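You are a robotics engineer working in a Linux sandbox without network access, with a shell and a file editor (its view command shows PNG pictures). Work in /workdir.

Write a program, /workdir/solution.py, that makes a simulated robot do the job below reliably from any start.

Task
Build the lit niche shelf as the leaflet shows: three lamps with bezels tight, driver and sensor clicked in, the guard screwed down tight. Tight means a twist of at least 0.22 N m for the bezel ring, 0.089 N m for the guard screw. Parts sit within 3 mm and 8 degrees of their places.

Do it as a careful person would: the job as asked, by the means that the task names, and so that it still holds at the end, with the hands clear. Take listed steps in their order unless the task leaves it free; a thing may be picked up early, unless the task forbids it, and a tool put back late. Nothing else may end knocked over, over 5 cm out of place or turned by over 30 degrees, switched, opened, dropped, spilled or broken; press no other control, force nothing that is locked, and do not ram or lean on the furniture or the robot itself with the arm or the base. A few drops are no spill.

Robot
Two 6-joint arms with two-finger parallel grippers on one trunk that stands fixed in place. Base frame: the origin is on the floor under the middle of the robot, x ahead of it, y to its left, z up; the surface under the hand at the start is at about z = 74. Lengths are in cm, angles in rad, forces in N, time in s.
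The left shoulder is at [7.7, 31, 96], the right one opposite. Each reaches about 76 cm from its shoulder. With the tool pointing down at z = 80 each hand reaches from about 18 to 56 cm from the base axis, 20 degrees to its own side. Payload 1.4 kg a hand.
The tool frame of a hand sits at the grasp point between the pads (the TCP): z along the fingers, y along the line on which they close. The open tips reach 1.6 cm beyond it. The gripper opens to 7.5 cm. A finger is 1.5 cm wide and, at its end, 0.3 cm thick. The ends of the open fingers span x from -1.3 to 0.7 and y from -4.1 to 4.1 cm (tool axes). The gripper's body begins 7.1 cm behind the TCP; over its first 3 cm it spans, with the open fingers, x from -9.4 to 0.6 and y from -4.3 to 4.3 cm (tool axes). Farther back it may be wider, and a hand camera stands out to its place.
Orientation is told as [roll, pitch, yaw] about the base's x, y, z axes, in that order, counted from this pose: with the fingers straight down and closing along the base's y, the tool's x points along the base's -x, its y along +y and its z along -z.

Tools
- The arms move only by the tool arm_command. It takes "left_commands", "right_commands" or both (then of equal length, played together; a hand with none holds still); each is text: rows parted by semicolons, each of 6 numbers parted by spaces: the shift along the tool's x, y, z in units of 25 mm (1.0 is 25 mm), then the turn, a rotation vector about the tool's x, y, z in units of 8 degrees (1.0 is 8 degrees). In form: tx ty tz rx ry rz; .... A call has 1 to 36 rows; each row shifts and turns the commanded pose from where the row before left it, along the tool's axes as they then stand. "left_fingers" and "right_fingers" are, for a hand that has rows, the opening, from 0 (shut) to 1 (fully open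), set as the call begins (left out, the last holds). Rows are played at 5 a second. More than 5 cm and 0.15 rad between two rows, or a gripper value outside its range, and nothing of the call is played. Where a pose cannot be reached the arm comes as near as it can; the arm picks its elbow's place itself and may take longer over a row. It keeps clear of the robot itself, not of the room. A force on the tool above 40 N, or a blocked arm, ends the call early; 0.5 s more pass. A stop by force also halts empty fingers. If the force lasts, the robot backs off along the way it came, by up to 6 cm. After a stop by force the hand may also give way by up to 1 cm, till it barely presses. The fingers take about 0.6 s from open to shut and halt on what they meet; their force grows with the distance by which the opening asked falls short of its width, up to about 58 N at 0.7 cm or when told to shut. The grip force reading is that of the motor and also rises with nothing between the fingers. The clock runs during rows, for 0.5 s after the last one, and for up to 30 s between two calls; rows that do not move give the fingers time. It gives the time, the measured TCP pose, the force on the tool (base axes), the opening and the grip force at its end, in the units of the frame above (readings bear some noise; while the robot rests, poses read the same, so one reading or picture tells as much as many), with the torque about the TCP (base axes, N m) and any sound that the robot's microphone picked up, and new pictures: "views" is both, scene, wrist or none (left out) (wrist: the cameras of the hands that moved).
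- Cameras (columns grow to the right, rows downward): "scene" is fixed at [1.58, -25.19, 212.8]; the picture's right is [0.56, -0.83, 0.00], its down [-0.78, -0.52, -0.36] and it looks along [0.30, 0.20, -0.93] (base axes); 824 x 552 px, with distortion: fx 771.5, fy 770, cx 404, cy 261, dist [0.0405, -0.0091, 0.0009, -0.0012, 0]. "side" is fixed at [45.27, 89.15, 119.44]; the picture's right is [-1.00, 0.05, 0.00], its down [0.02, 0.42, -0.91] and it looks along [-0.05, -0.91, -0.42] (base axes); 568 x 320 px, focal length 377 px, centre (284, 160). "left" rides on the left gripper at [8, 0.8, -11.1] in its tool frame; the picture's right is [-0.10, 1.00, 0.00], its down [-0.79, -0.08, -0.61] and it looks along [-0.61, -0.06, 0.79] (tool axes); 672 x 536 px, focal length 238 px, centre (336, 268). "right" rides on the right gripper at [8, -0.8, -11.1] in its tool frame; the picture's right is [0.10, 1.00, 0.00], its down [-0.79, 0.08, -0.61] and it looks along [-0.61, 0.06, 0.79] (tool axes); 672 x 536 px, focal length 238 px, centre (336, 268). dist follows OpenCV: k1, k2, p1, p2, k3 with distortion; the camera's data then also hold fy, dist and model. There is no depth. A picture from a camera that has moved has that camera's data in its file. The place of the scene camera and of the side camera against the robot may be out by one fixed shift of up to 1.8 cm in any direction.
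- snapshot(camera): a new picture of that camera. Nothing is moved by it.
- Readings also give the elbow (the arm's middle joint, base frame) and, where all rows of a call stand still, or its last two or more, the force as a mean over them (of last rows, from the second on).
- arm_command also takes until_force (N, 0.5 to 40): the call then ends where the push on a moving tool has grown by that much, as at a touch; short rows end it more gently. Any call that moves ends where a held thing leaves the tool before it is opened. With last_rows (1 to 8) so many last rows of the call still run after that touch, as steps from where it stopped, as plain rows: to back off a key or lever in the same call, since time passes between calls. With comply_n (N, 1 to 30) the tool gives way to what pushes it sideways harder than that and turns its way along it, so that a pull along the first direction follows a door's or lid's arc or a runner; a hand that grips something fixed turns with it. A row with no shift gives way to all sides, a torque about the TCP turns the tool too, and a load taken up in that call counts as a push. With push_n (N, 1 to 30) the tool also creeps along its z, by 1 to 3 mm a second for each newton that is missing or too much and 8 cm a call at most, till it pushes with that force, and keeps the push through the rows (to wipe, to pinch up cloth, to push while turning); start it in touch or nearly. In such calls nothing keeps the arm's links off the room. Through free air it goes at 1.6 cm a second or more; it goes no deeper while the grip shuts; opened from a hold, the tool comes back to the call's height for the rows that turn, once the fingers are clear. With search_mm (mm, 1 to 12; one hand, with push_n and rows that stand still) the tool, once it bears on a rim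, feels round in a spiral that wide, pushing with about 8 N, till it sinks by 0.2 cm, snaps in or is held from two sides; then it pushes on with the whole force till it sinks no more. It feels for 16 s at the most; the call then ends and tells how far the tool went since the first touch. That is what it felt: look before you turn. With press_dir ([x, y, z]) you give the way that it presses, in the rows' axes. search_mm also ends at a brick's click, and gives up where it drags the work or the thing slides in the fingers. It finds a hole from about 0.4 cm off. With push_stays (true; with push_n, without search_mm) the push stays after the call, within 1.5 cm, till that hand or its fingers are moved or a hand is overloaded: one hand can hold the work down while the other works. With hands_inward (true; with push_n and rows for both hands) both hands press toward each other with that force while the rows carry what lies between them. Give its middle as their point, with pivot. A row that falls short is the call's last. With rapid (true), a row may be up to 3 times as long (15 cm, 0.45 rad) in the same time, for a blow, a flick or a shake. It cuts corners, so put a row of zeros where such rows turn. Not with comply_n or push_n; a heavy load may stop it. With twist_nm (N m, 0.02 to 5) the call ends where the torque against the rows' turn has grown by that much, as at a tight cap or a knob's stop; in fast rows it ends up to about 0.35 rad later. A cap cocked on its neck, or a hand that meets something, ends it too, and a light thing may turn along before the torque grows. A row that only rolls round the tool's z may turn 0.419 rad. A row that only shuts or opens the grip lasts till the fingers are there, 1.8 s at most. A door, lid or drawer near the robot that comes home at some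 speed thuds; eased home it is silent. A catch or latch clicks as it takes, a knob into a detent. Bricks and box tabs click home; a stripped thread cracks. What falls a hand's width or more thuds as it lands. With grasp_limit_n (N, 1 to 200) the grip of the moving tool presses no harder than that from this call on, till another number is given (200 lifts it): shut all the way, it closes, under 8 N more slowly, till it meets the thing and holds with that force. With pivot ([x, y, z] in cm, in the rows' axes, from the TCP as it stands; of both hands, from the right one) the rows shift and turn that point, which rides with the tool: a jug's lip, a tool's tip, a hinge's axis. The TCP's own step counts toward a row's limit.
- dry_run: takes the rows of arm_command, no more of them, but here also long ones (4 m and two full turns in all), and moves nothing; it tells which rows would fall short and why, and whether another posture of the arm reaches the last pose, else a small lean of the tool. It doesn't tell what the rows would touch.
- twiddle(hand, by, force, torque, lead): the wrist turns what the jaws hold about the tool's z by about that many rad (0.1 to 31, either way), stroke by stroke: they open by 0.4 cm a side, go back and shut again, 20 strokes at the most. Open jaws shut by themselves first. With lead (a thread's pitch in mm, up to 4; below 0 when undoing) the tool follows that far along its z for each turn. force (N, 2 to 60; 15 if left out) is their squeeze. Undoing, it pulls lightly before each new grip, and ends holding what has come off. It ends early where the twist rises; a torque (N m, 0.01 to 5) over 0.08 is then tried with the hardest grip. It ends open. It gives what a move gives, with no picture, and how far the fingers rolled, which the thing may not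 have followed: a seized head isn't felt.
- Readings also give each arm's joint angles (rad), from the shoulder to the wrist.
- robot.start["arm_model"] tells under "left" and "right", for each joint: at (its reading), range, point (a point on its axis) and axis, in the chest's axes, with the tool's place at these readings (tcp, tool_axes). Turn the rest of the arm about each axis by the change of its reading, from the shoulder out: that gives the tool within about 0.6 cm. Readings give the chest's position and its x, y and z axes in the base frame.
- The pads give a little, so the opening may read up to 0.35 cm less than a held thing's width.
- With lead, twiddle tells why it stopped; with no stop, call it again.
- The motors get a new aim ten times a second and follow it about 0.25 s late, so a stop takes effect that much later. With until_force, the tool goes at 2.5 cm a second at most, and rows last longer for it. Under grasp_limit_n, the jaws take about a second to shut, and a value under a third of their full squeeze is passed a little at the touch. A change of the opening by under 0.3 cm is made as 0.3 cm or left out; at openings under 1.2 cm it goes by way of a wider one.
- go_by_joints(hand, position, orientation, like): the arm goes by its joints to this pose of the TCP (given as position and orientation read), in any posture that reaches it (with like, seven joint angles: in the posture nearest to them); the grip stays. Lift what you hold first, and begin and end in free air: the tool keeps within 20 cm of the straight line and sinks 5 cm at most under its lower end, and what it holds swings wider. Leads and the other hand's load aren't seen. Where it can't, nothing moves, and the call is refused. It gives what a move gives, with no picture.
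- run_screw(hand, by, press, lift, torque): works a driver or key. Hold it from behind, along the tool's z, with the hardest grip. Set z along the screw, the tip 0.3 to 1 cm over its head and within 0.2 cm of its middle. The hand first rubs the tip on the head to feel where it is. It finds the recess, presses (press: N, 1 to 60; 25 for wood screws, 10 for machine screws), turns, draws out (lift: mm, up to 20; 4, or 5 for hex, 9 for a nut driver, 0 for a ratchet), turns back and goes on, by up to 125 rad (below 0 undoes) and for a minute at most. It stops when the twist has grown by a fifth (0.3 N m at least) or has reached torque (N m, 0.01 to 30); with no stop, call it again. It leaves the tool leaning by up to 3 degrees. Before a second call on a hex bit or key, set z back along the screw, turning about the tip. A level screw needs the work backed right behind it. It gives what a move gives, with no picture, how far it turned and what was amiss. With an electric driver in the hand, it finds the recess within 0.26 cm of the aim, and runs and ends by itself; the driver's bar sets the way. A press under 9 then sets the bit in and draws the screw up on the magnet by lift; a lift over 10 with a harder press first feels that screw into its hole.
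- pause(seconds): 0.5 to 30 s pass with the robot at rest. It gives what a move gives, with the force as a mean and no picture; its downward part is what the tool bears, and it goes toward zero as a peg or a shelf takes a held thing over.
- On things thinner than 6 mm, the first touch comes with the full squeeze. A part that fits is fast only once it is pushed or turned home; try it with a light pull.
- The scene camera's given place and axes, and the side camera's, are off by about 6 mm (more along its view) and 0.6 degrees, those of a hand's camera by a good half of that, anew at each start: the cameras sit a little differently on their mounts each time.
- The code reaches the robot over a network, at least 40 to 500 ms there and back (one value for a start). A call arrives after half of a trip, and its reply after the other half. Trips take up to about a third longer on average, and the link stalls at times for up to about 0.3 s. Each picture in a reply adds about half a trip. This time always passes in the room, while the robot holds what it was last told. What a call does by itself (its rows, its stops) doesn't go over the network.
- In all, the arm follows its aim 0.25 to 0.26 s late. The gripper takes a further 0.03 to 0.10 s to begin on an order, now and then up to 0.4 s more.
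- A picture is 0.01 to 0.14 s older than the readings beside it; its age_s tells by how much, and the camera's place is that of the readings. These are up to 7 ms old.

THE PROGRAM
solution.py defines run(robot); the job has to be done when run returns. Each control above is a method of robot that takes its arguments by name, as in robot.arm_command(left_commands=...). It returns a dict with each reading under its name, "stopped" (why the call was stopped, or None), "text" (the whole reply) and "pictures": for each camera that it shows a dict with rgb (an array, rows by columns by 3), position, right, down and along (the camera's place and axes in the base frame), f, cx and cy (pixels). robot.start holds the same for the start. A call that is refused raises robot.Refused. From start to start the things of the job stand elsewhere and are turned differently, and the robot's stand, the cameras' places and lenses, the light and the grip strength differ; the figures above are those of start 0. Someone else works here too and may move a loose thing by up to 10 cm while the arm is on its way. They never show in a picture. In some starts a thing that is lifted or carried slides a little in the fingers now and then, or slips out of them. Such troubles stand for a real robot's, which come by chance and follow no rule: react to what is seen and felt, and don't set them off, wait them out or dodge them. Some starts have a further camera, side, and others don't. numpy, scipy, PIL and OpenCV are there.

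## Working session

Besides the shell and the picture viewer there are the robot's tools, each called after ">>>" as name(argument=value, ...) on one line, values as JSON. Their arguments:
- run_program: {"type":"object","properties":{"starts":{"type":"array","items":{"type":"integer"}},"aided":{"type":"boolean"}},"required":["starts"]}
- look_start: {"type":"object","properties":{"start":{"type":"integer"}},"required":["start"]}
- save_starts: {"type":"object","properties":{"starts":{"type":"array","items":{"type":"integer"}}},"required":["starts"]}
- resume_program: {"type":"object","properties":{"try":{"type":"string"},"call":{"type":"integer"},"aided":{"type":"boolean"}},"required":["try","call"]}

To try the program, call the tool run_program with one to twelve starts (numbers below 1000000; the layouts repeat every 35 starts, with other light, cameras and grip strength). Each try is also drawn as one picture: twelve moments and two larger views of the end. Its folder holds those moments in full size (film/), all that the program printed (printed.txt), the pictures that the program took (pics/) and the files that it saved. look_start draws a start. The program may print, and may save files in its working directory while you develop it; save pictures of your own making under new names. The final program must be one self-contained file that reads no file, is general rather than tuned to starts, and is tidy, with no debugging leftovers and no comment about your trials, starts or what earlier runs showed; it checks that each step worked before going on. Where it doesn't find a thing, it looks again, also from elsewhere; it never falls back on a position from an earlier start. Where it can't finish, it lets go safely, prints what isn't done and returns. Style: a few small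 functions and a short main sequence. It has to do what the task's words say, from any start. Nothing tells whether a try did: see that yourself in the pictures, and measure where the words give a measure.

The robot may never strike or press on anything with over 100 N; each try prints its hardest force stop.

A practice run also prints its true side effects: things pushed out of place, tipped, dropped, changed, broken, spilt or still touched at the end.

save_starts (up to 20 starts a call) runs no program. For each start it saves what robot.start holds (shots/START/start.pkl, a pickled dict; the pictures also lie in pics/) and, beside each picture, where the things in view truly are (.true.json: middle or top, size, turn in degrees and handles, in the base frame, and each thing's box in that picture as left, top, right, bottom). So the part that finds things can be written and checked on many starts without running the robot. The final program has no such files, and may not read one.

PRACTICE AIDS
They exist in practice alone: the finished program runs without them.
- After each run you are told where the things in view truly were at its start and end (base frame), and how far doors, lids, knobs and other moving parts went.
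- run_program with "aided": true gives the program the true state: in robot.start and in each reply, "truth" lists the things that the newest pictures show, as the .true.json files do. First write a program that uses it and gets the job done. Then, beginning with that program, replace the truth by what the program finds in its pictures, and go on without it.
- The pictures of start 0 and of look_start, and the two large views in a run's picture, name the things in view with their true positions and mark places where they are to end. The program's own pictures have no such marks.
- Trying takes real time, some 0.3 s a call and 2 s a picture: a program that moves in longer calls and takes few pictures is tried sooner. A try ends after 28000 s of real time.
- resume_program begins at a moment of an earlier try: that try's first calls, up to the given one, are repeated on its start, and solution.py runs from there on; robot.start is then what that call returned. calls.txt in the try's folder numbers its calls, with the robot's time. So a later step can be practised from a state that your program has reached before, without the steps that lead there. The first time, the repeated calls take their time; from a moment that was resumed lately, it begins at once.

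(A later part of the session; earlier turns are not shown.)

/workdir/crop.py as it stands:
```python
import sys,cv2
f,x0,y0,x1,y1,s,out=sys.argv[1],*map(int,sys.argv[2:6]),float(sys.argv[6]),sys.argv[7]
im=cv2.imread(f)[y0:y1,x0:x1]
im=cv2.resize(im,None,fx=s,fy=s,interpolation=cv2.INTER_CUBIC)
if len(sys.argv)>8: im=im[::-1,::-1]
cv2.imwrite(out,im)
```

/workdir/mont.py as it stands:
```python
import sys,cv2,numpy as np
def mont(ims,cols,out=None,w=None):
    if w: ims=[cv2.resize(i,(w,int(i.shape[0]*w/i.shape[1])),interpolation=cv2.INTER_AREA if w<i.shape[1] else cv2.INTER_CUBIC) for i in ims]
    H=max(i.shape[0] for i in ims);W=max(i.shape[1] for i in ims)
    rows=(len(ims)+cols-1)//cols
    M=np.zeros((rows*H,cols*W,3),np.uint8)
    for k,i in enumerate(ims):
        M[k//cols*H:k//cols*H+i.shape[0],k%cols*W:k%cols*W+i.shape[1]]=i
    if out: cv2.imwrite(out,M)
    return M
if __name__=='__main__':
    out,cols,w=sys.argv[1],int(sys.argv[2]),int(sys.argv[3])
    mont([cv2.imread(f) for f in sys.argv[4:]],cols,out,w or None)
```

```bash
cd /workdir; cat > truth.py <<'E'
import json,glob,pickle
def things(s):
    out={}
    for f in sorted(glob.glob(f'shots/{s}/pics/*.true.json')):
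        for t in json.load(open(f))['things']:
            out[(t['name'],tuple(t.get('centre',t.get('top'))))]=t
    return list(out.values())
def start(s): return pickle.load(open(f'shots/{s}/start.pkl','rb'))
E
python3 -c "
from truth import *
import collections
D=collections.defaultdict(list)
for s in range(37):
    for t in things(s): D[t['name']].append((s,t))
for n,l in D.items():
    print('==',n,len(l),set(tuple(t['size']) for s,t in l), set(k for s,t in l for k in t))
    print('; '.join(f\"{s}:{t['centre'][0]:.0f},{t['centre'][1]:.0f},{t['centre'][2]} y{t['yaw']:.0f} t{t['tilt']}\" for s,t in l))
"
```

```text
== niche shelf 37 {(30.0, 17.0, 2.8)} {'yaw', 'tilt', 'name', 'centre', 'size', 'box', 'foot_top_z'}
0:50,-1,75.4 y-8 t0; 1:36,5,75.4 y-86 t0; 2:43,0,75.4 y-4 t0; 3:43,2,75.4 y-2 t0; 4:46,7,75.4 y13 t0; 5:58,-4,75.4 y-171 t0; 6:53,12,75.4 y2 t0; 7:45,13,75.4 y10 t0; 8:46,-1,75.4 y-89 t0; 9:49,6,75.4 y-5 t0; 10:48,4,75.4 y165 t0; 11:56,0,75.4 y28 t0; 12:51,11,75.4 y152 t0; 13:41,3,75.4 y-160 t0; 14:42,3,75.4 y-90 t0; 15:53,-4,75.4 y7 t0; 16:34,4,75.4 y-88 t0; 17:54,5,75.4 y42 t0; 18:35,-5,75.4 y-91 t0; 19:52,0,75.4 y-156 t0; 20:48,10,75.4 y0 t0; 21:50,8,75.4 y14 t0; 22:54,0,75.4 y-164 t0; 23:42,-5,75.4 y9 t0; 24:54,13,75.4 y165 t0; 25:48,2,75.4 y-90 t0; 26:49,6,75.4 y-152 t0; 27:53,7,75.4 y3 t0; 28:50,6,75.4 y17 t0; 29:46,9,75.4 y-4 t0; 30:48,-7,75.4 y-171 t0; 31:52,5,75.4 y-173 t0; 32:45,4,75.4 y176 t0; 33:48,-3,75.4 y15 t0; 34:56,-4,75.4 y-15 t0; 35:50,-1,75.4 y-8 t0; 36:36,5,75.4 y-86 t0
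== lamp housing 111 {(5.8, 7.1, 2.6)} {'yaw', 'tilt', 'name', 'centre', 'size', 'box', 'foot_top_z'}
0:38,40,76.2 y-90 t0; 0:38,31,76.2 y-90 t0; 0:38,22,76.2 y-90 t0; 1:22,46,76.3 y-97 t20; 1:43,27,76.2 y95 t0; 1:28,27,76.2 y-90 t0; 2:32,44,76.2 y-90 t0; 2:32,35,76.2 y-90 t0; 2:32,26,76.2 y-90 t0; 3:20,42,75.8 y110 t19; 3:28,31,76.2 y-90 t0; 3:28,22,76.2 y-90 t0; 4:38,52,76.2 y-92 t0; 4:38,43,76.2 y-91 t0; 4:38,34,76.2 y-91 t0; 5:41,40,76.2 y-86 t0; 5:41,31,76.2 y-86 t0; 5:42,22,76.2 y-86 t0; 6:42,50,76.2 y-86 t0; 6:42,41,76.2 y-86 t0; 6:43,32,76.2 y-86 t0; 7:36,48,76.2 y-88 t0; 7:37,39,76.2 y-88 t0; 7:37,30,76.2 y-88 t0; 8:32,44,76.1 y-117 t18; 8:38,31,76.2 y-90 t0; 8:38,22,76.2 y-90 t0; 9:38,51,76.2 y-90 t0; 9:38,42,76.2 y-90 t0; 9:38,33,76.2 y-90 t0; 10:30,46,75.8 y50 t16; 10:38,36,76.2 y-90 t0; 10:38,27,76.2 y-90 t0; 11:43,39,76.2 y-90 t0; 11:43,30,76.2 y-90 t0; 11:43,21,76.2 y-90 t0; 12:42,50,76.2 y-90 t0; 12:42,41,76.2 y-90 t0; 12:42,32,76.2 y-90 t0; 13:32,45,76.2 y-90 t0; 13:32,36,76.2 y-90 t0; 13:32,27,76.2 y-90 t0; 14:26,48,76.1 y-34 t20; 14:32,36,76.2 y-90 t0; 14:32,27,76.2 y-90 t0; 15:31,43,76.0 y-56 t16; 15:38,32,76.2 y-93 t0; 15:61,13,75.3 y145 t0; 16:27,48,76.2 y-90 t0; 16:27,39,76.2 y-90 t0; 16:27,30,76.2 y-90 t0; 17:30,44,75.8 y95 t18; 17:38,36,76.2 y-90 t0; 17:38,27,76.2 y-90 t0; 18:27,34,76.2 y-89 t0; 18:27,26,76.2 y-89 t0; 18:27,16,76.2 y-89 t0; 19:42,38,76.2 y-90 t0; 19:42,29,76.2 y-90 t0; 19:42,20,76.2 y-90 t0; 20:31,53,76.0 y-45 t16; 20:38,41,76.2 y-90 t0; 20:38,32,76.2 y-90 t0; 21:38,50,76.2 y-90 t0; 21:38,41,76.2 y-90 t0; 21:60,40,76.2 y-111 t0; 22:42,40,76.2 y-90 t0; 22:42,31,76.2 y-90 t0; 22:42,22,76.2 y-90 t0; 23:32,40,76.2 y-90 t0; 23:32,31,76.2 y-90 t0; 23:33,14,75.3 y31 t0; 24:42,50,76.2 y-90 t0; 24:42,41,76.2 y-90 t0; 24:42,32,76.2 y-90 t0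; 25:38,40,76.2 y-90 t0; 25:38,31,76.2 y-90 t0; 25:38,22,76.2 y-90 t0; 26:31,44,76.0 y-178 t18; 26:38,36,76.2 y-90 t0; 26:38,27,76.2 y-90 t0; 27:38,50,76.2 y-90 t0; 27:38,41,76.2 y-90 t0; 27:38,32,76.2 y-90 t0; 28:38,44,76.2 y-85 t0; 28:39,35,76.2 y-85 t0; 28:40,26,76.2 y-85 t0; 29:32,49,76.2 y-85 t0; 29:33,40,76.2 y-85 t0; 29:34,26,75.8 y-59 t12; 30:31,33,76.2 y-86 t0; 30:32,24,76.2 y-86 t0; 30:32,15,76.2 y-86 t0; 31:30,50,75.7 y51 t14; 31:38,36,76.2 y-90 t0; 31:38,27,76.2 y-90 t0; 32:32,45,76.2 y-90 t0; 32:32,36,76.2 y-90 t0; 32:32,27,76.2 y-90 t0; 33:42,40,76.2 y-90 t0; 33:42,31,76.2 y-90 t0; 33:42,22,76.2 y-90 t0; 34:43,41,76.2 y-91 t0; 34:42,32,76.2 y-91 t0; 34:42,23,76.2 y-91 t0; 35:38,40,76.2 y-90 t0; 35:38,31,76.2 y-90 t0; 35:38,22,76.2 y-90 t0; 36:22,46,76.3 y-97 t20; 36:43,27,76.2 y95 t0; 36:28,27,76.2 y-90 t0
== light module 111 {(4.2, 4.2, 2.4)} {'yaw', 'tilt', 'name', 'centre', 'size', 'box', 'foot_top_z'}
0:48,39,76.2 y115 t0; 0:48,15,75.2 y24 t0; 0:47,22,76.2 y-90 t0; 1:37,45,76.2 y-90 t0; 1:53,36,75.2 y-42 t18; 1:35,27,76.1 y-15 t3; 2:42,44,76.2 y-90 t0; 2:42,35,76.2 y-90 t0; 2:43,23,76.1 y98 t3; 3:37,39,76.2 y83 t0; 3:37,31,76.2 y-90 t0; 3:37,18,75.9 y-12 t47; 4:47,53,76.2 y-2 t0; 4:48,43,76.2 y-91 t0; 4:48,34,76.2 y-91 t0; 5:55,43,76.1 y122 t0; 5:51,31,76.2 y-86 t0; 5:52,22,76.2 y-86 t0; 6:50,54,75.5 y112 t31; 6:54,41,76.1 y57 t19; 6:56,32,76.1 y-114 t18; 7:46,49,76.2 y-88 t0; 7:46,40,76.2 y-88 t0; 7:46,27,75.8 y179 t45; 8:48,44,75.8 y-171 t45; 8:56,33,76.1 y100 t0; 8:59,14,75.2 y-146 t0; 9:48,51,76.2 y-90 t0; 9:47,44,76.2 y81 t5; 9:62,25,75.2 y14 t0; 10:42,47,76.1 y-39 t0; 10:46,39,76.1 y169 t18; 10:54,20,75.2 y41 t0; 11:53,39,76.2 y-90 t0; 11:53,30,76.2 y-90 t0; 11:53,21,76.2 y-90 t0; 12:54,50,76.1 y-98 t18; 12:50,37,76.1 y180 t18; 12:52,32,76.2 y-90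 t0; 13:41,49,75.5 y75 t31; 13:41,33,76.1 y-147 t18; 13:42,27,76.2 y-90 t0; 14:44,48,76.1 y-160 t22; 14:46,38,76.1 y-175 t0; 14:40,23,75.9 y-177 t49; 15:46,43,76.1 y-144 t18; 15:37,23,76.1 y176 t18; 15:43,24,76.1 y-130 t0; 16:38,46,76.1 y177 t18; 16:37,39,76.2 y-90 t0; 16:37,30,76.2 y-90 t0; 17:53,49,75.5 y-57 t31; 17:48,38,76.2 y68 t0; 17:45,29,76.1 y83 t18; 18:37,35,76.2 y-89 t0; 18:38,29,76.1 y14 t18; 18:40,15,76.1 y-33 t18; 19:51,39,76.2 y-30 t0; 19:51,26,76.2 y70 t3; 19:49,20,76.1 y-162 t3; 20:46,56,75.2 y136 t20; 20:47,38,76.1 y-7 t18; 20:51,25,75.2 y125 t0; 21:48,50,76.2 y-170 t0; 21:36,25,75.2 y169 t0; 21:52,30,76.1 y-103 t0; 22:52,40,76.2 y-90 t0; 22:53,27,76.1 y114 t0; 22:54,19,76.1 y69 t18; 23:46,42,76.1 y-60 t18; 23:49,23,76.1 y144 t0; 23:40,30,76.1 y73 t18; 24:54,55,75.3 y89 t7; 24:59,30,76.1 y-169 t0; 24:52,32,76.2 y-90 t0; 25:49,37,76.1 y-96 t18; 25:47,29,76.2 y66 t7; 25:47,22,76.2 y-90 t0; 26:47,45,76.2 y-90 t0; 26:47,36,76.2 y-90 t0; 26:47,27,76.2 y-90 t0; 27:45,54,75.6 y167 t35; 27:55,25,75.2 y-168 t0; 27:47,32,76.2 y-90 t0; 28:50,41,76.1 y173 t0; 28:46,34,76.1 y0 t3; 28:49,27,76.2 y-85 t0; 29:41,56,75.2 y-30 t18; 29:48,40,76.1 y-99 t0; 29:46,32,76.1 y-127 t19; 30:42,35,76.2 y-6 t0; 30:43,22,76.1 y-121 t18; 30:45,12,75.9 y10 t48; 31:48,49,75.5 y-123 t31; 31:51,38,76.1 y-94 t0; 31:47,27,76.2 y-90 t0; 32:42,45,76.2 y-90 t0; 32:46,20,75.2 y31 t18; 32:38,21,75.2 y93 t0; 33:52,40,76.2 y-90 t0; 33:52,31,76.2 y-90 t0; 33:66,14,75.2 y-168 t0; 34:53,37,76.1 y-101 t3; 34:41,14,75.2 y-83 t0; 34:53,25,76.2 y57 t4; 35:48,39,76.2 y115 t0; 35:48,15,75.2 y24 t0; 35:47,22,76.2 y-90 t0; 36:37,45,76.2 y-90 t0; 36:53,36,75.2 y-42 t18; 36:35,27,76.1 y-15 t3
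== diffuser 111 {(4.9, 4.9, 1.2)} {'yaw', 'tilt', 'name', 'centre', 'size', 'box', 'foot_top_z'}
0:61,41,75.3 y-63 t18; 0:59,31,75.5 y105 t0; 0:61,18,75.1 y-72 t12; 1:52,46,75.2 y-177 t14; 1:45,36,75.5 y-90 t0; 1:62,28,74.6 y95 t0; 2:60,44,74.6 y178 t0; 2:52,36,75.5 y-61 t0; 2:57,26,75.1 y126 t12; 3:50,39,75.5 y66 t0; 3:45,31,75.5 y-90 t0; 3:58,20,74.6 y152 t0; 4:59,50,75.5 y15 t0; 4:56,41,75.5 y98 t0; 4:60,30,75.2 y-88 t14; 5:76,29,74.6 y-18 t0; 5:59,32,75.5 y-86 t0; 5:66,17,74.6 y-51 t0; 6:59,51,75.5 y-86 t0; 6:63,42,75.5 y-23 t0; 6:63,33,75.5 y-87 t0; 7:58,50,75.5 y-122 t0; 7:54,40,75.5 y-88 t0; 7:67,34,74.6 y46 t0; 8:55,40,75.5 y-90 t0; 8:54,25,75.5 y-103 t0; 8:68,22,74.6 y164 t0; 9:60,51,75.5 y119 t0; 9:59,41,75.5 y-18 t0; 9:55,33,75.5 y-90 t0; 10:66,40,74.6 y34 t0; 10:58,35,75.5 y100 t0; 10:67,28,74.6 y55 t0; 11:65,39,75.5 y-89 t0; 11:61,30,75.5 y-90 t0; 11:64,23,75.5 y-67 t0; 12:72,41,74.6 y176 t0; 12:60,38,75.5 y-1 t0; 12:67,31,75.2 y166 t15; 13:50,45,75.5 y-90 t0; 13:52,36,75.5 y-9 t0; 13:64,31,74.6 y-92 t0; 14:52,47,75.5 y-7 t0; 14:55,40,75.5 y-3 t0; 14:55,27,75.5 y99 t0; 15:56,40,75.5 y-93 t0; 15:57,33,75.5 y-111 t0; 15:70,26,74.6 y-75 t0; 16:52,43,75.1 y-137 t12; 16:45,39,75.5 y-90 t0; 16:49,26,75.2 y-125 t16; 17:72,36,74.6 y145 t0; 17:55,36,75.5 y-90 t0; 17:59,27,75.5 y-152 t0; 18:62,24,74.6 y-74 t0; 18:45,26,75.5 y-89 t0; 18:55,12,74.6 y36 t0; 19:60,38,75.5 y-90 t0; 19:64,30,75.5 y141 t0; 19:71,20,74.6 y140 t0; 20:60,51,75.5 y-170 t0; 20:55,41,75.5 y-90 t0; 20:72,36,74.6 y-143 t0; 21:57,50,75.5 y29 t0; 21:51,40,75.5 y-17 t0; 21:63,27,74.6 y111 t0; 22:80,28,74.6 y149 t0; 22:63,32,75.5 y2 t0; 22:64,23,75.5 y-55 t0; 23:61,32,74.6 y152 t0; 23:50,34,75.5 y-36 t0; 23:57,18,75.1 y-14 t12; 24:76,47,74.6 y143 t0; 24:58,40,75.5 y-33 t0; 24:71,38,74.6 y-89 t0; 25:67,31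,74.6 y-103 t0; 25:55,31,75.5 y-90 t0; 25:61,23,75.4 y172 t20; 26:74,44,74.6 y70 t0; 26:62,34,75.2 y-50 t15; 26:55,27,75.5 y-90 t0; 27:53,52,75.5 y-53 t0; 27:53,38,75.5 y4 t0; 27:62,27,75.1 y175 t11; 28:62,44,75.4 y-82 t20; 28:62,35,75.5 y12 t0; 28:59,27,75.5 y-34 t0; 29:49,48,75.5 y124 t0; 29:56,40,75.4 y-120 t20; 29:55,31,75.5 y-31 t0; 30:53,36,75.5 y98 t0; 30:55,26,75.4 y59 t21; 30:54,17,75.5 y-151 t0; 31:74,35,74.6 y-43 t0; 31:60,35,75.5 y-35 t0; 31:60,22,75.1 y123 t12; 32:57,46,75.2 y118 t14; 32:48,31,75.5 y-73 t0; 32:61,33,74.6 y-66 t0; 33:74,41,74.6 y47 t0; 33:66,30,75.4 y145 t21; 33:60,22,75.5 y-90 t0; 34:66,42,75.3 y89 t17; 34:60,31,75.5 y-91 t0; 34:66,18,75.1 y67 t12; 35:61,41,75.3 y-63 t18; 35:59,31,75.5 y105 t0; 35:61,18,75.1 y-72 t12; 36:52,46,75.2 y-177 t14; 36:45,36,75.5 y-90 t0; 36:62,28,74.6 y95 t0
== driver guard 37 {(16.4, 4.3, 1.3)} {'yaw', 'tilt', 'name', 'centre', 'size', 'box', 'foot_top_z'}
0:52,-28,75.5 y-93 t0; 1:41,-23,75.5 y-90 t0; 2:46,-23,75.5 y-90 t0; 3:41,-28,75.5 y-90 t0; 4:52,-19,75.5 y-91 t0; 5:56,-28,75.5 y-90 t0; 6:56,-18,75.5 y-90 t0; 7:51,-18,75.5 y-90 t0; 8:51,-34,75.5 y97 t0; 9:50,-22,75.5 y-82 t0; 10:52,-24,75.5 y-97 t0; 11:57,-24,75.5 y89 t0; 12:56,-17,75.5 y-92 t0; 13:46,-23,75.5 y-90 t0; 14:46,-23,75.5 y-90 t0; 15:51,-28,75.5 y-90 t0; 16:41,-26,75.5 y-89 t0; 17:51,-23,75.5 y-90 t0; 18:41,-33,75.5 y-90 t0; 19:56,-28,75.5 y-90 t0; 20:52,-23,75.5 y86 t0; 21:51,-18,75.5 y-90 t0; 22:56,-28,75.5 y-90 t0; 23:47,-27,75.5 y-91 t0; 24:66,-4,74.6 y-179 t0; 25:51,-28,75.5 y-90 t0; 26:50,-20,75.5 y95 t0; 27:52,-12,75.5 y-93 t0; 28:51,-23,75.5 y-90 t0; 29:48,-17,75.5 y-94 t0; 30:46,-32,75.5 y-92 t0; 31:51,-23,75.5 y-90 t0; 32:46,-23,75.5 y-92 t0; 33:56,-28,75.5 y-90 t0; 34:56,-28,75.5 y-90 t0; 35:52,-28,75.5 y-93 t0; 36:41,-23,75.5 y-90 t0
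== bezel ring 111 {(5.7, 5.7, 2.3)} {'yaw', 'tilt', 'name', 'centre', 'size', 'box', 'foot_top_z'}
0:38,-22,76.0 y82 t0; 0:36,-30,76.0 y-93 t0; 0:32,-43,75.7 y-165 t12; 1:26,-17,76.0 y-90 t0; 1:51,-10,75.6 y85 t9; 1:22,-39,75.7 y128 t11; 2:32,-14,76.0 y100 t0; 2:31,-26,76.0 y-90 t0; 2:27,-40,75.7 y9 t11; 3:27,-16,75.6 y66 t10; 3:26,-31,76.0 y-90 t0; 3:22,-41,76.0 y-104 t0; 4:38,-12,76.0 y-156 t0; 4:37,-22,76.0 y-91 t0; 4:40,-35,75.9 y64 t17; 5:41,-22,76.0 y-90 t0; 5:41,-31,76.0 y-90 t0; 5:36,-44,75.7 y21 t11; 6:41,-12,76.0 y-90 t0; 6:41,-21,76.0 y-90 t0; 6:42,-33,76.0 y109 t0; 7:36,-12,76.0 y-90 t0; 7:36,-22,76.0 y-90 t0; 7:34,-32,76.0 y80 t0; 8:60,-15,75.1 y116 t0; 8:36,-31,76.0 y-90 t0; 8:34,-44,75.9 y-29 t16; 9:36,-12,76.0 y-90 t0; 9:37,-20,76.0 y-66 t0; 9:34,-34,75.8 y-143 t15; 10:38,-17,76.0 y-97 t0; 10:37,-26,76.0 y-97 t0; 10:36,-35,76.0 y-97 t0; 11:41,-21,76.0 y-93 t0; 11:42,-30,76.0 y91 t0; 11:40,-44,75.9 y36 t16; 12:41,-10,76.0 y-92 t0; 12:41,-19,76.0 y-92 t0; 12:43,-28,76.0 y8 t0; 13:31,-17,76.0 y-90 t0; 13:31,-26,76.0 y-90 t0; 13:28,-35,76.0 y-13 t0; 14:31,-17,76.0 y-90 t0; 14:31,-26,76.0 y-90 t0; 14:31,-39,75.9 y-90 t17; 15:36,-22,76.0 y-90 t0; 15:36,-31,76.0 y-90 t0; 15:36,-40,76.0 y-90 t0; 16:26,-17,76.0 y-90 t0; 16:26,-26,76.0 y-90 t0; 16:28,-34,76.0 y-167 t0; 17:36,-17,76.0 y-90 t0; 17:37,-24,76.0 y-94 t0; 17:38,-39,76.0 y-36 t19; 18:52,-19,75.1 y127 t0; 18:26,-28,76.0 y-6 t0; 18:23,-36,76.0 y-12 t0; 19:41,-22,76.0 y-90 t0; 19:41,-31,76.0 y-90 t0; 19:37,-39,76.0 y-57 t0; 20:36,-5,75.1 y-163 t0; 20:36,-21,76.0 y-90 t0; 20:33,-32,75.9 y15 t18; 21:38,-11,76.0 y-179 t0; 21:36,-21,76.0 y-90 t0; 21:38,-33,76.0 y-92 t0; 22:42,-23,76.0 y-157 t0; 22:41,-31,76.0 y-90 t0; 22:42,-44,75.9 y121 t16; 23:32,-21,76.0 y-91 t0; 23:31,-30,76.0 y-91 t0; 23:38,-44,75.9 y65 t16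; 24:50,-4,75.1 y35 t0; 24:41,-21,76.0 y-90 t0; 24:42,-29,76.0 y13 t0; 25:37,-20,76.0 y-170 t0; 25:36,-31,76.0 y-90 t0; 25:46,-44,75.9 y160 t16; 26:36,-15,76.0 y-130 t0; 26:36,-26,76.0 y-90 t0; 26:36,-35,76.0 y-90 t0; 27:36,-12,76.0 y-90 t0; 27:36,-21,76.0 y-90 t0; 27:34,-33,76.0 y6 t0; 28:36,-17,76.0 y-90 t0; 28:36,-26,76.0 y-90 t0; 28:40,-38,76.0 y67 t0; 29:33,-10,76.0 y-94 t0; 29:32,-19,76.0 y-94 t0; 29:48,-32,76.0 y164 t0; 30:32,-24,76.0 y55 t0; 30:31,-35,76.0 y-92 t0; 30:29,-46,76.0 y102 t0; 31:36,-17,76.0 y-90 t0; 31:36,-26,76.0 y-90 t0; 31:32,-39,75.7 y15 t13; 32:32,-16,76.0 y-92 t0; 32:31,-25,76.0 y-92 t0; 32:34,-39,75.8 y114 t15; 33:41,-22,76.0 y-90 t0; 33:41,-31,76.0 y-90 t0; 33:44,-45,75.8 y-94 t15; 34:41,-22,76.0 y-90 t0; 34:41,-31,76.0 y-90 t0; 34:50,-44,75.9 y17 t17; 35:38,-22,76.0 y82 t0; 35:36,-30,76.0 y-93 t0; 35:32,-43,75.7 y-165 t12; 36:26,-17,76.0 y-90 t0; 36:51,-10,75.6 y85 t9; 36:22,-39,75.7 y128 t11
== plug-in driver 37 {(11.0, 3.6, 3.2)} {'yaw', 'tilt', 'name', 'centre', 'size', 'box', 'foot_top_z'}
0:45,-25,76.6 y-93 t0; 1:34,-21,76.6 y-90 t0; 2:39,-21,76.6 y-90 t0; 3:34,-26,76.6 y-90 t0; 4:45,-16,76.6 y-91 t0; 5:49,-26,76.6 y-90 t0; 6:49,-19,76.6 y-92 t2; 7:44,-16,76.6 y-90 t0; 8:44,-26,76.6 y-90 t0; 9:44,-16,76.6 y-90 t0; 10:45,-22,76.6 y-97 t0; 11:49,-25,76.6 y-93 t0; 12:49,-14,76.6 y-92 t0; 13:38,-24,76.6 y-107 t1; 14:39,-21,76.6 y-90 t0; 15:44,-26,76.6 y-90 t0; 16:34,-21,76.6 y-90 t0; 17:44,-21,76.6 y-90 t0; 18:34,-28,76.6 y76 t0; 19:49,-26,76.6 y-90 t0; 20:44,-16,76.6 y-90 t0; 21:44,-16,76.6 y-90 t0; 22:49,-26,76.6 y-90 t0; 23:40,-25,76.6 y-91 t0; 24:49,-16,76.6 y-90 t0; 25:44,-26,76.6 y-90 t0; 26:44,-21,76.6 y-90 t0; 27:44,-16,76.6 y-90 t0; 28:44,-21,76.6 y-90 t0; 29:41,-14,76.6 y-94 t0; 30:39,-30,76.6 y-92 t0; 31:44,-21,76.6 y-90 t0; 32:40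,-20,76.6 y-92 t0; 33:49,-30,76.6 y-82 t1; 34:49,-26,76.6 y-90 t0; 35:45,-25,76.6 y-93 t0; 36:34,-21,76.6 y-90 t0
== touch sensor 37 {(2.2, 2.2, 2.2)} {'yaw', 'tilt', 'name', 'centre', 'size', 'box', 'foot_top_z'}
0:50,-48,75.1 y146 t180; 1:24,-25,76.0 y-169 t0; 2:42,-38,76.0 y-22 t0; 3:50,-45,75.1 y135 t0; 4:43,-27,76.0 y117 t0; 5:48,-42,76.0 y51 t0; 6:50,-28,76.1 y-90 t0; 7:45,-38,75.1 y165 t180; 8:33,-37,76.0 y-36 t0; 9:42,-32,76.0 y-95 t0; 10:48,-36,76.0 y175 t0; 11:50,-42,76.0 y3 t0; 12:50,-33,75.1 y35 t0; 13:26,-24,75.1 y-6 t0; 14:44,-36,76.0 y-37 t0; 15:42,-40,76.0 y-176 t0; 16:41,-38,76.0 y-137 t0; 17:49,-43,75.1 y-146 t180; 18:32,-47,76.0 y-36 t0; 19:50,-35,76.0 y-52 t0; 20:57,-38,75.1 y-102 t180; 21:44,-25,76.0 y5 t0; 22:52,-48,75.1 y-56 t180; 23:48,-42,76.0 y100 t0; 24:49,-31,76.0 y159 t0; 25:45,-36,76.0 y87 t0; 26:42,-36,76.0 y-86 t0; 27:44,-33,76.0 y-27 t0; 28:48,-38,76.0 y-178 t0; 29:28,-24,76.0 y74 t0; 30:35,-44,76.0 y-27 t0; 31:49,-37,76.0 y-168 t0; 32:44,-35,76.0 y-64 t0; 33:54,-45,75.1 y110 t0; 34:58,-43,76.0 y-59 t0; 35:50,-48,75.1 y146 t180; 36:24,-25,76.0 y-169 t0
```

View /workdir/runs/004_start1/pics/000_left.png

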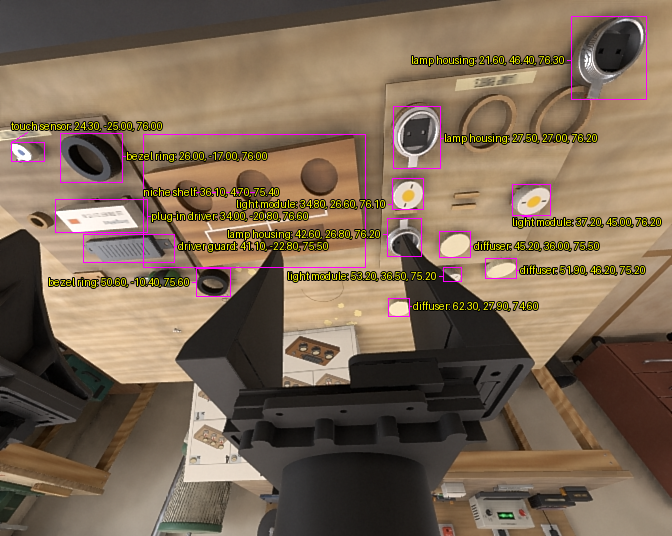

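```bash
cd /workdir; cat > base0.py <<'E'
import numpy as np, cv2, pickle, time
from scipy.spatial.transform import Rotation as Rot
R0=np.diag([-1.,1,-1])
def rpy2R(o): return Rot.from_euler('xyz',o).as_matrix()@R0
def R2rpy(R): return Rot.from_matrix(R@R0).as_euler('xyz')
class Arm:
    def __init__(s,robot,side):
        s.r=robot;s.side=side;s.take(robot.start);s.cp=s.p.copy();s.cR=s.R.copy()
    def take(s,d):
        s.d=d;s.p=np.array(d[s.side+'_position']);s.R=rpy2R(d[s.side+'_orientation'])
        s.F=np.array(d[s.side+'_contact_force']);s.w=d[s.side+'_width']
    def rows(s,p,R,step=3.0,ang=0.12,hold=0):
        p=np.array(p,float);rv=Rot.from_matrix(s.cR.T@R).as_rotvec()
        n=max(1,int(np.ceil(max(np.linalg.norm(p-s.cp)/step,np.linalg.norm(rv)/ang))))
        out=[];Rk=s.cR.copy();dR=Rot.from_rotvec(rv/n).as_matrix()
        for k in range(n):
            out.append(np.r_[Rk.T@(p-s.cp)/n/2.5,rv/n/np.radians(8)]);Rk=Rk@dR
        return out+[np.zeros(6)]*hold
    def move(s,p,R=None,step=3.0,hold=0,fingers=None,**kw):
        R=s.cR if R is None else R
        rows=s.rows(p,R,step,hold=hold)
        if fingers is not None: kw[s.side+'_fingers']=fingers
        for i in range(0,len(rows),36):
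            kw[s.side+'_commands']=';'.join(' '.join('%.5f'%v for v in r) for r in rows[i:i+36])
            d=s.r.arm_command(**kw)
        s.cp=np.array(p,float);s.cR=R;s.take(d);return d
    def snap(s):
        d=s.r.snapshot(camera=s.side);return d
E
cat base0.py > solution.py; cat >> solution.py <<'E'
def run(robot):
    L,R=Arm(robot,'left'),Arm(robot,'right')
    log=[]
    def go(A,p,o,tag):
        t=time.time()
        d=A.move(p,rpy2R(o),hold=2,views='wrist')
        print(tag,p,o,'->',d[A.side+'_position'],d[A.side+'_orientation'],d[A.side+'_contact_force'],d['stopped'],round(time.time()-t,1),d['time_s'])
        log.append((tag,d));return d
    d=go(R,[45,-10,100],[0,0,0],'r0');print(d['text']);print(d.keys())
    go(R,[62,-8,100],[0,-0.5,0],'leaf1')
    go(R,[66,-8,98],[0,-0.5,0],'leaf2')
    go(R,[66,-18,96],[0,-0.5,0],'leaf3')
    go(R,[50,-2,86],[0,0,0],'shelf')
    go(R,[44,0,81],[0,0,0],'shelf2')
    go(R,[54,0,81],[0,0,0],'shelf3')
    go(R,[54,-25,84],[0,0,0],'guard')
    go(R,[60,-25,81],[0,0,0],'driver')
    go(R,[60,-38,80],[0,0,0],'screws')
    go(R,[51,-42,80],[0,0,0],'sensor')
    go(R,[38,-30,81],[0,0,0],'bezel')
    go(R,[30,-35,95],[0,0,0],'away')
    go(L,[39,31,81],[0,0,0],'housing')
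    go(L,[49,28,81],[0,0,0],'module')
    go(L,[60,31,80],[0,0,0],'diff')
    go(L,[60,20,98],[0,-0.5,0],'leaf')
    d=go(L,[66,6,98],[0,-0.5,0],'leaf')
    print(robot.dry_run(left_commands='0 0 -1 0 0 0;-20 0 0 0 0 0'))
    print(robot.snapshot(camera='scene').keys())
    pickle.dump(log,open('log.pkl','wb'))
E
```

```text
(no output)
```

>>> run_program(starts=[0], aided=true)

```text
start 0: the program ran to its end; ended at 41 s after 20 calls; force stops 0; side effects: none; picture: runs/005_start0/film.png
truly, at the start (base frame, cm): niche shelf middle [49.8, -0.9, 75.4], turned -8.0 degrees; lamp housing middle [37.5, 40.0, 76.2], turned -90.0 degrees; light module middle [47.8, 38.8, 76.2], turned 115.0 degrees; diffuser middle [61.2, 41.1, 75.3], turned -63.0 degrees; lamp housing middle [37.5, 31.0, 76.2], turned -90.0 degrees; light module middle [48.3, 15.4, 75.2], turned 24.0 degrees; diffuser middle [59.3, 31.1, 75.5], turned 105.0 degrees; lamp housing middle [37.5, 22.0, 76.2], turned -90.0 degrees; light module middle [47.2, 22.0, 76.2], turned -90.0 degrees; diffuser middle [60.9, 17.5, 75.1], turned -72.0 degrees; driver guard middle [51.6, -27.6, 75.5], turned -93.0 degrees; bezel ring middle [37.7, -22.4, 76.0], turned 82.0 degrees; bezel ring middle [36.3, -30.0, 76.0], turned -93.0 degrees; bezel ring middle [32.5, -43.3, 75.7], turned -165.0 degrees; plug-in driver middle [44.6, -25.2, 76.6], turned -93.0 degrees; touch sensor middle [50.3, -47.8, 75.1], turned 146.0 degrees
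truly, at the end (base frame, cm): niche shelf middle [49.8, -0.9, 75.4], turned -8.0 degrees; lamp housing middle [37.5, 40.0, 76.2], turned -90.0 degrees; light module middle [47.8, 38.8, 76.2], turned 115.0 degrees; diffuser middle [61.2, 41.1, 75.3], turned -63.0 degrees; lamp housing middle [37.5, 31.0, 76.2], turned -90.0 degrees; light module middle [48.3, 15.4, 75.2], turned 24.0 degrees; diffuser middle [59.3, 31.1, 75.5], turned 105.0 degrees; lamp housing middle [37.5, 22.0, 76.2], turned -90.0 degrees; light module middle [47.2, 22.0, 76.2], turned -90.0 degrees; diffuser middle [60.9, 17.5, 75.1], turned -72.0 degrees; driver guard middle [51.6, -27.6, 75.5], turned -93.0 degrees; bezel ring middle [37.7, -22.4, 76.0], turned 82.0 degrees; bezel ring middle [36.3, -30.0, 76.0], turned -93.0 degrees; bezel ring middle [32.5, -43.3, 75.7], turned -165.0 degrees; plug-in driver middle [44.6, -25.2, 76.6], turned -93.0 degrees; touch sensor middle [50.3, -47.8, 75.1], turned 146.0 degrees
 this posture; short by 50.3 cm and 0.0 rad; no clear posture reaches the last pose from here)", 'left hand would fall short': "row 2 (row 2: the arm can't take that pose from this posture; short by 50.3 cm and 0.0 rad; no clear posture reaches the last pose from here)", 'truth': [{'name': 'niche shelf', 'centre': [49.8, -0.9, 75.4], 'size': [30.0, 17.0, 2.8], 'yaw': -8.0, 'tilt': 0, 'foot_top_z': [74.0, 76.8]}, {'name': 'lamp housing', 'centre': [37.5, 40.0, 76.2], 'size': [5.8, 7.1, 2.6], 'yaw': -90.0, 'tilt': 0, 'foot_top_z': [74.9, 77.5]}, {'name': 'light module', 'centre': [47.8, 38.8, 76.2], 'size': [4.2, 4.2, 2.4], 'yaw': 115.0, 'tilt': 0, 'foot_top_z': [75.0, 77.4]}, {'name': 'diffuser', 'centre': [61.2, 41.1, 75.3], 'size': [4.9, 4.9, 1.2], 'yaw': -63.0, 'tilt': 18, 'foot_top_z':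 [73.7, 76.9]}, {'name': 'lamp housing', 'centre': [37.5, 31.0, 76.2], 'size': [5.8, 7.1, 2.6], 'yaw': -90.0, 'tilt': 0, 'foot_top_z': [74.9, 77.5]}, {'name': 'light module', 'centre': [48.3, 15.4, 75.2], 'size': [4.2, 4.2, 2.4], 'yaw': 24.0, 'tilt': 0, 'foot_top_z': [74.0, 76.4]}, {'name': 'diffuser', 'centre': [59.3, 31.1, 75.5], 'size': [4.9, 4.9, 1.2], 'yaw': 105.0, 'tilt': 0, 'foot_top_z': [74.9, 76.1]}, {'name': 'lamp housing', 'centre': [37.5, 22.0, 76.2], 'size': [5.8, 7.1, 2.6], 'yaw': -90.0, 'tilt': 0, 'foot_top_z': [74.9, 77.5]}, {'name': 'light module', 'centre': [47.2, 22.0, 76.2], 'size': [4.2, 4.2, 2.4], 'yaw': -90.0, 'tilt': 0, 'foot_top_z': [75.0, 77.4]}, {'name': 'diffuser', 'centre': [60.9, 17.5, 75.1], 'size': [4.9, 4.9, 1.2], 'yaw': -72.0, 'tilt': 12, 'foot_top_z': [73.8, 76.3]}, {'name': 'driver guard', 'centre': [51.6, -27.6, 75.5], 'size': [16.4, 4.3, 1.3], 'yaw': -93.0, 'tilt': 0, 'foot_top_z': [74.9, 76.2]}, {'name': 'bezel ring', 'centre': [37.7, -22.4, 76.0], 'size': [5.7, 5.7, 2.3], 'yaw': 82.0, 'tilt': 0, 'foot_top_z': [74.9, 77.2]}, {'name': 'bezel ring', 'centre': [36.3, -30.0, 76.0], 'size': [5.7, 5.7, 2.3], 'yaw': -93.0, 'tilt': 0, 'foot_top_z': [74.9, 77.2]}, {'name': 'bezel ring', 'centre': [32.5, -43.3, 75.7], 'size': [5.7, 5.7, 2.3], 'yaw': -165.0, 'tilt': 12, 'foot_top_z': [73.8, 77.7]}, {'name': 'plug-in driver', 'centre': [44.6, -25.2, 76.6], 'size': [11.0, 3.6, 3.2], 'yaw': -93.0, 'tilt': 0, 'foot_top_z': [75.0, 78.2]}, {'name': 'touch sensor', 'centre': [50.3, -47.8, 75.1], 'size': [2.2, 2.2, 2.2], 'yaw': 146.0, 'tilt': 180, 'foot_top_z': [74.0, 76.2]}], 'pictures': {}}
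dict_keys(['stopped', 'text', 'taken', 'truth', 'pictures'])
```

```bash
cd /workdir; ls runs/005_start0 runs/005_start0/pics | head -90 | tr '\n' ' '; cut -c1-250 runs/005_start0/printed.txt | head -60; cat runs/005_start0/calls.txt | cut -c1-150 | head -5
```

```text
runs/005_start0: calls.txt film film.png log.pkl pics printed.txt solution.py  runs/005_start0/pics: 000_left.json 000_left.png 000_right.json 000_right.png 000_scene.json 000_scene.png 000_side.json 000_side.png 001_right.json 001_right.png 002_right.json 002_right.png 003_right.json 003_right.png 005_right.json 005_right.png 006_right.json 006_right.png 008_right.json 008_right.png 009_right.json 009_right.png 010_right.json 010_right.png 012_right.json 012_right.png 013_right.json 013_right.png 014_right.json 014_right.png 016_right.json 016_right.png 017_right.json 017_right.png 019_left.json 019_left.png 020_left.json 020_left.png 022_left.json 022_left.png 023_left.json 023_left.png 024_left.json 024_left.png 027_scene.json 027_scene.png r0 [45, -10, 100] [0, 0, 0] -> [38.46, -11.78, 99.35] [0.005, -0.003, -0.003] [-4.0, -0.4, -1.7] None 1.3 1.5
time_s: 1.5
left_position: [27.03, 45.39, 96.39]
left_orientation: [0.012, 0.002, 0.0]
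left_contact_force: [0.2, -0.8, -0.5]
left_ft_torque: [0.02, 0.05, 0.03]
left_width: 7.5
left_grasp_force: 0.1
left_joint angles: [-0.538, 0.093, 0.0, 1.792, 1.251, 1.583, -0.538]
left_elbow: [9.81, 32.3, 122.3]
right_position: [38.46, -11.78, 99.35]
right_orientation: [0.005, -0.003, -0.003]
right_contact_force: [-4.0, -0.4, -1.7]
right_ft_torque: [0.01, 0.0, 0.03]
right_width: 7.5
right_grasp_force: 0.1
right_joint angles: [0.459, 0.572, 0.0, 1.03, 1.534, 1.567, 0.463]
right_elbow: [20.6, -22.81, 118.21]
right hand out of reach, approached as far as the arm can: row 4 (row 4: joint 4 at its end (1 is at the shoulder); short by 1.7 cm and 0.0 rad)
right joints allow a turn about the tool's z of: [1.571, -0.349]
chest position: [-0.01, -0.02, 96.0]
chest axes: [[1.0, 0.0, 0.0], [0.0, 1.0, 0.0], [0.0, 0.0, 1.0]]
dict_keys(['stopped', 'text', 'time_s', 'left_position', 'left_orientation', 'left_contact_force', 'left_ft_torque', 'left_width', 'left_grasp_force', 'left_joint angles', 'left_elbow', 'right_position', 'right_orientation', 'right_contact_force', 'r
leaf1 [62, -8, 100] [0, -0.5, 0] -> [55.23, -9.66, 99.05] [0.005, -0.501, -0.004] [0.0, 0.1, -0.8] None 1.7 4.1
leaf2 [66, -8, 98] [0, -0.5, 0] -> [55.69, -9.63, 99.12] [0.009, -0.511, -0.005] [-1.5, -0.4, -0.5] None 0.9 5.2
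leaf3 [66, -18, 96] [0, -0.5, 0] -> [55.93, -19.75, 96.39] [-0.003, -0.491, -0.002] [0.9, -0.7, -0.1] None 1.5 7.3
shelf [50, -2, 86] [0, 0, 0] -> [40.11, -3.81, 86.99] [0.001, -0.005, -0.002] [-0.8, -1.1, 0.0] None 1.8 10.4
shelf2 [44, 0, 81] [0, 0, 0] -> [33.73, -1.99, 81.59] [-0.002, 0.003, -0.004] [1.6, 1.3, -0.5] None 1.4 12.3
shelf3 [54, 0, 81] [0, 0, 0] -> [43.95, -1.53, 82.0] [0.005, -0.009, -0.005] [-8.4, -3.6, -0.3] None 1.4 14.5
guard [54, -25, 84] [0, 0, 0] -> [43.82, -26.78, 84.62] [-0.007, 0.002, -0.005] [2.5, 1.5, 0.5] None 1.8 17.6
driver [60, -25, 81] [0, 0, 0] -> [49.79, -26.68, 81.76] [-0.005, -0.007, -0.003] [-3.7, 0.2, 0.5] None 1.4 19.5
screws [60, -38, 80] [0, 0, 0] -> [50.02, -39.92, 81.12] [-0.007, -0.007, -0.005] [-0.9, 0.7, -0.1] None 1.5 21.9
sensor [51, -42, 80] [0, 0, 0] -> [40.85, -43.55, 80.55] [-0.004, 0.007, -0.005] [2.3, -0.7, -0.5] None 1.4 24.0
bezel [38, -30, 81] [0, 0, 0] -> [27.74, -32.01, 81.44] [-0.002, 0.004, -0.004] [1.0, -1.3, -0.4] None 1.7 26.5
away [30, -35, 95] [0, 0, 0] -> [19.75, -36.66, 95.55] [-0.003, 0.004, -0.004] [-0.8, 0.3, -1.0] None 1.6 29.1
housing [39, 31, 81] [0, 0, 0] -> [39.05, 31.28, 81.1] [0.002, 0.0, -0.002] [-2.2, -0.5, -0.1] None 2.0 32.2
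module [49, 28, 81] [0, 0, 0] -> [49.25, 28.2, 81.12] [0.0, -0.007, -0.002] [-2.7, 0.1, 0.7] None 1.4 34.3
diff [60, 31, 80] [0, 0, 0] -> [54.74, 29.29, 80.77] [0.0, -0.018, 0.0] [-7.5, 0.3, 1.2] None 1.1 35.6
leaf [60, 20, 98] [0, -0.5, 0] -> [54.03, 18.42, 98.13] [-0.002, -0.487, -0.002] [-1.3, 1.2, 0.6] None 1.7 38.6
leaf [66, 6, 98] [0, -0.5, 0] -> [56.75, 11.81, 97.7] [0.002, -0.484, -0.003] [-2.1, 1.4, -0.1] None 1.1 40.1
{'stopped': None, 'text': "left hand would fall short: row 2 (row 2: the arm can't take that pose from this posture; short by 50.3 cm and 0.0 rad; no clear posture reaches the last pose from here)", 'left hand would fall short': "row 2 (row 2: the ar
dict_keys(['stopped', 'text', 'taken', 'truth', 'pictures'])
1 1.5 s arm_command
2 4.1 s arm_command
3 5.2 s arm_command
4 7.3 s arm_command
5 10.4 s arm_command
```

```bash
cd /workdir; P=runs/005_start0/pics; python3 crop.py $P/003_right.png 200 100 672 400 3 v/a.png r;  python3 crop.py $P/005_right.png 200 100 672 400 3 v/b.png r; python3 mont.py v/m.png 2 0 $P/003_right.png $P/005_right.png $P/024_left.png $P/006_right.png
```

```text
(no output)
```

View /workdir/v/m.png

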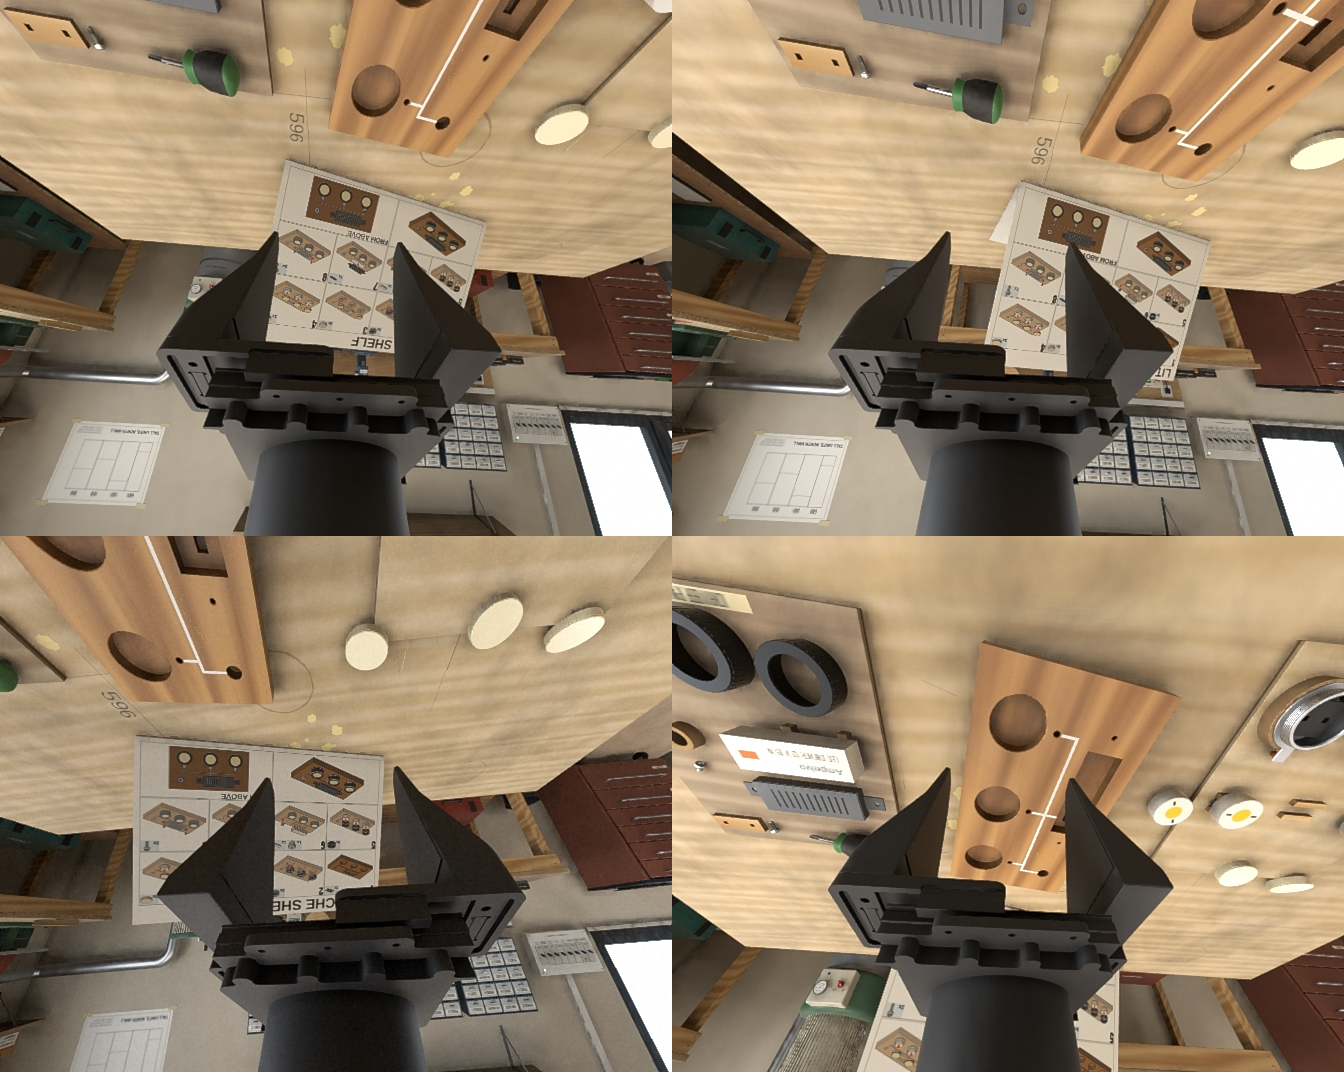

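```bash
cd /workdir; P=runs/005_start0/pics; python3 - <<'E'
import cv2
from mont import mont
P='runs/005_start0/pics/'
def c(n,x0=86,y0=20,x1=586,y1=330): return cv2.resize(cv2.imread(P+n+'.png')[y0:y1,x0:x1],None,fx=1.9,fy=1.9,interpolation=cv2.INTER_CUBIC)
mont([c('009_right'),c('010_right'),c('013_right'),c('014_right'),c('019_left'),c('020_left')],2,'v/m.png')
E
```

```text
(no output)
```

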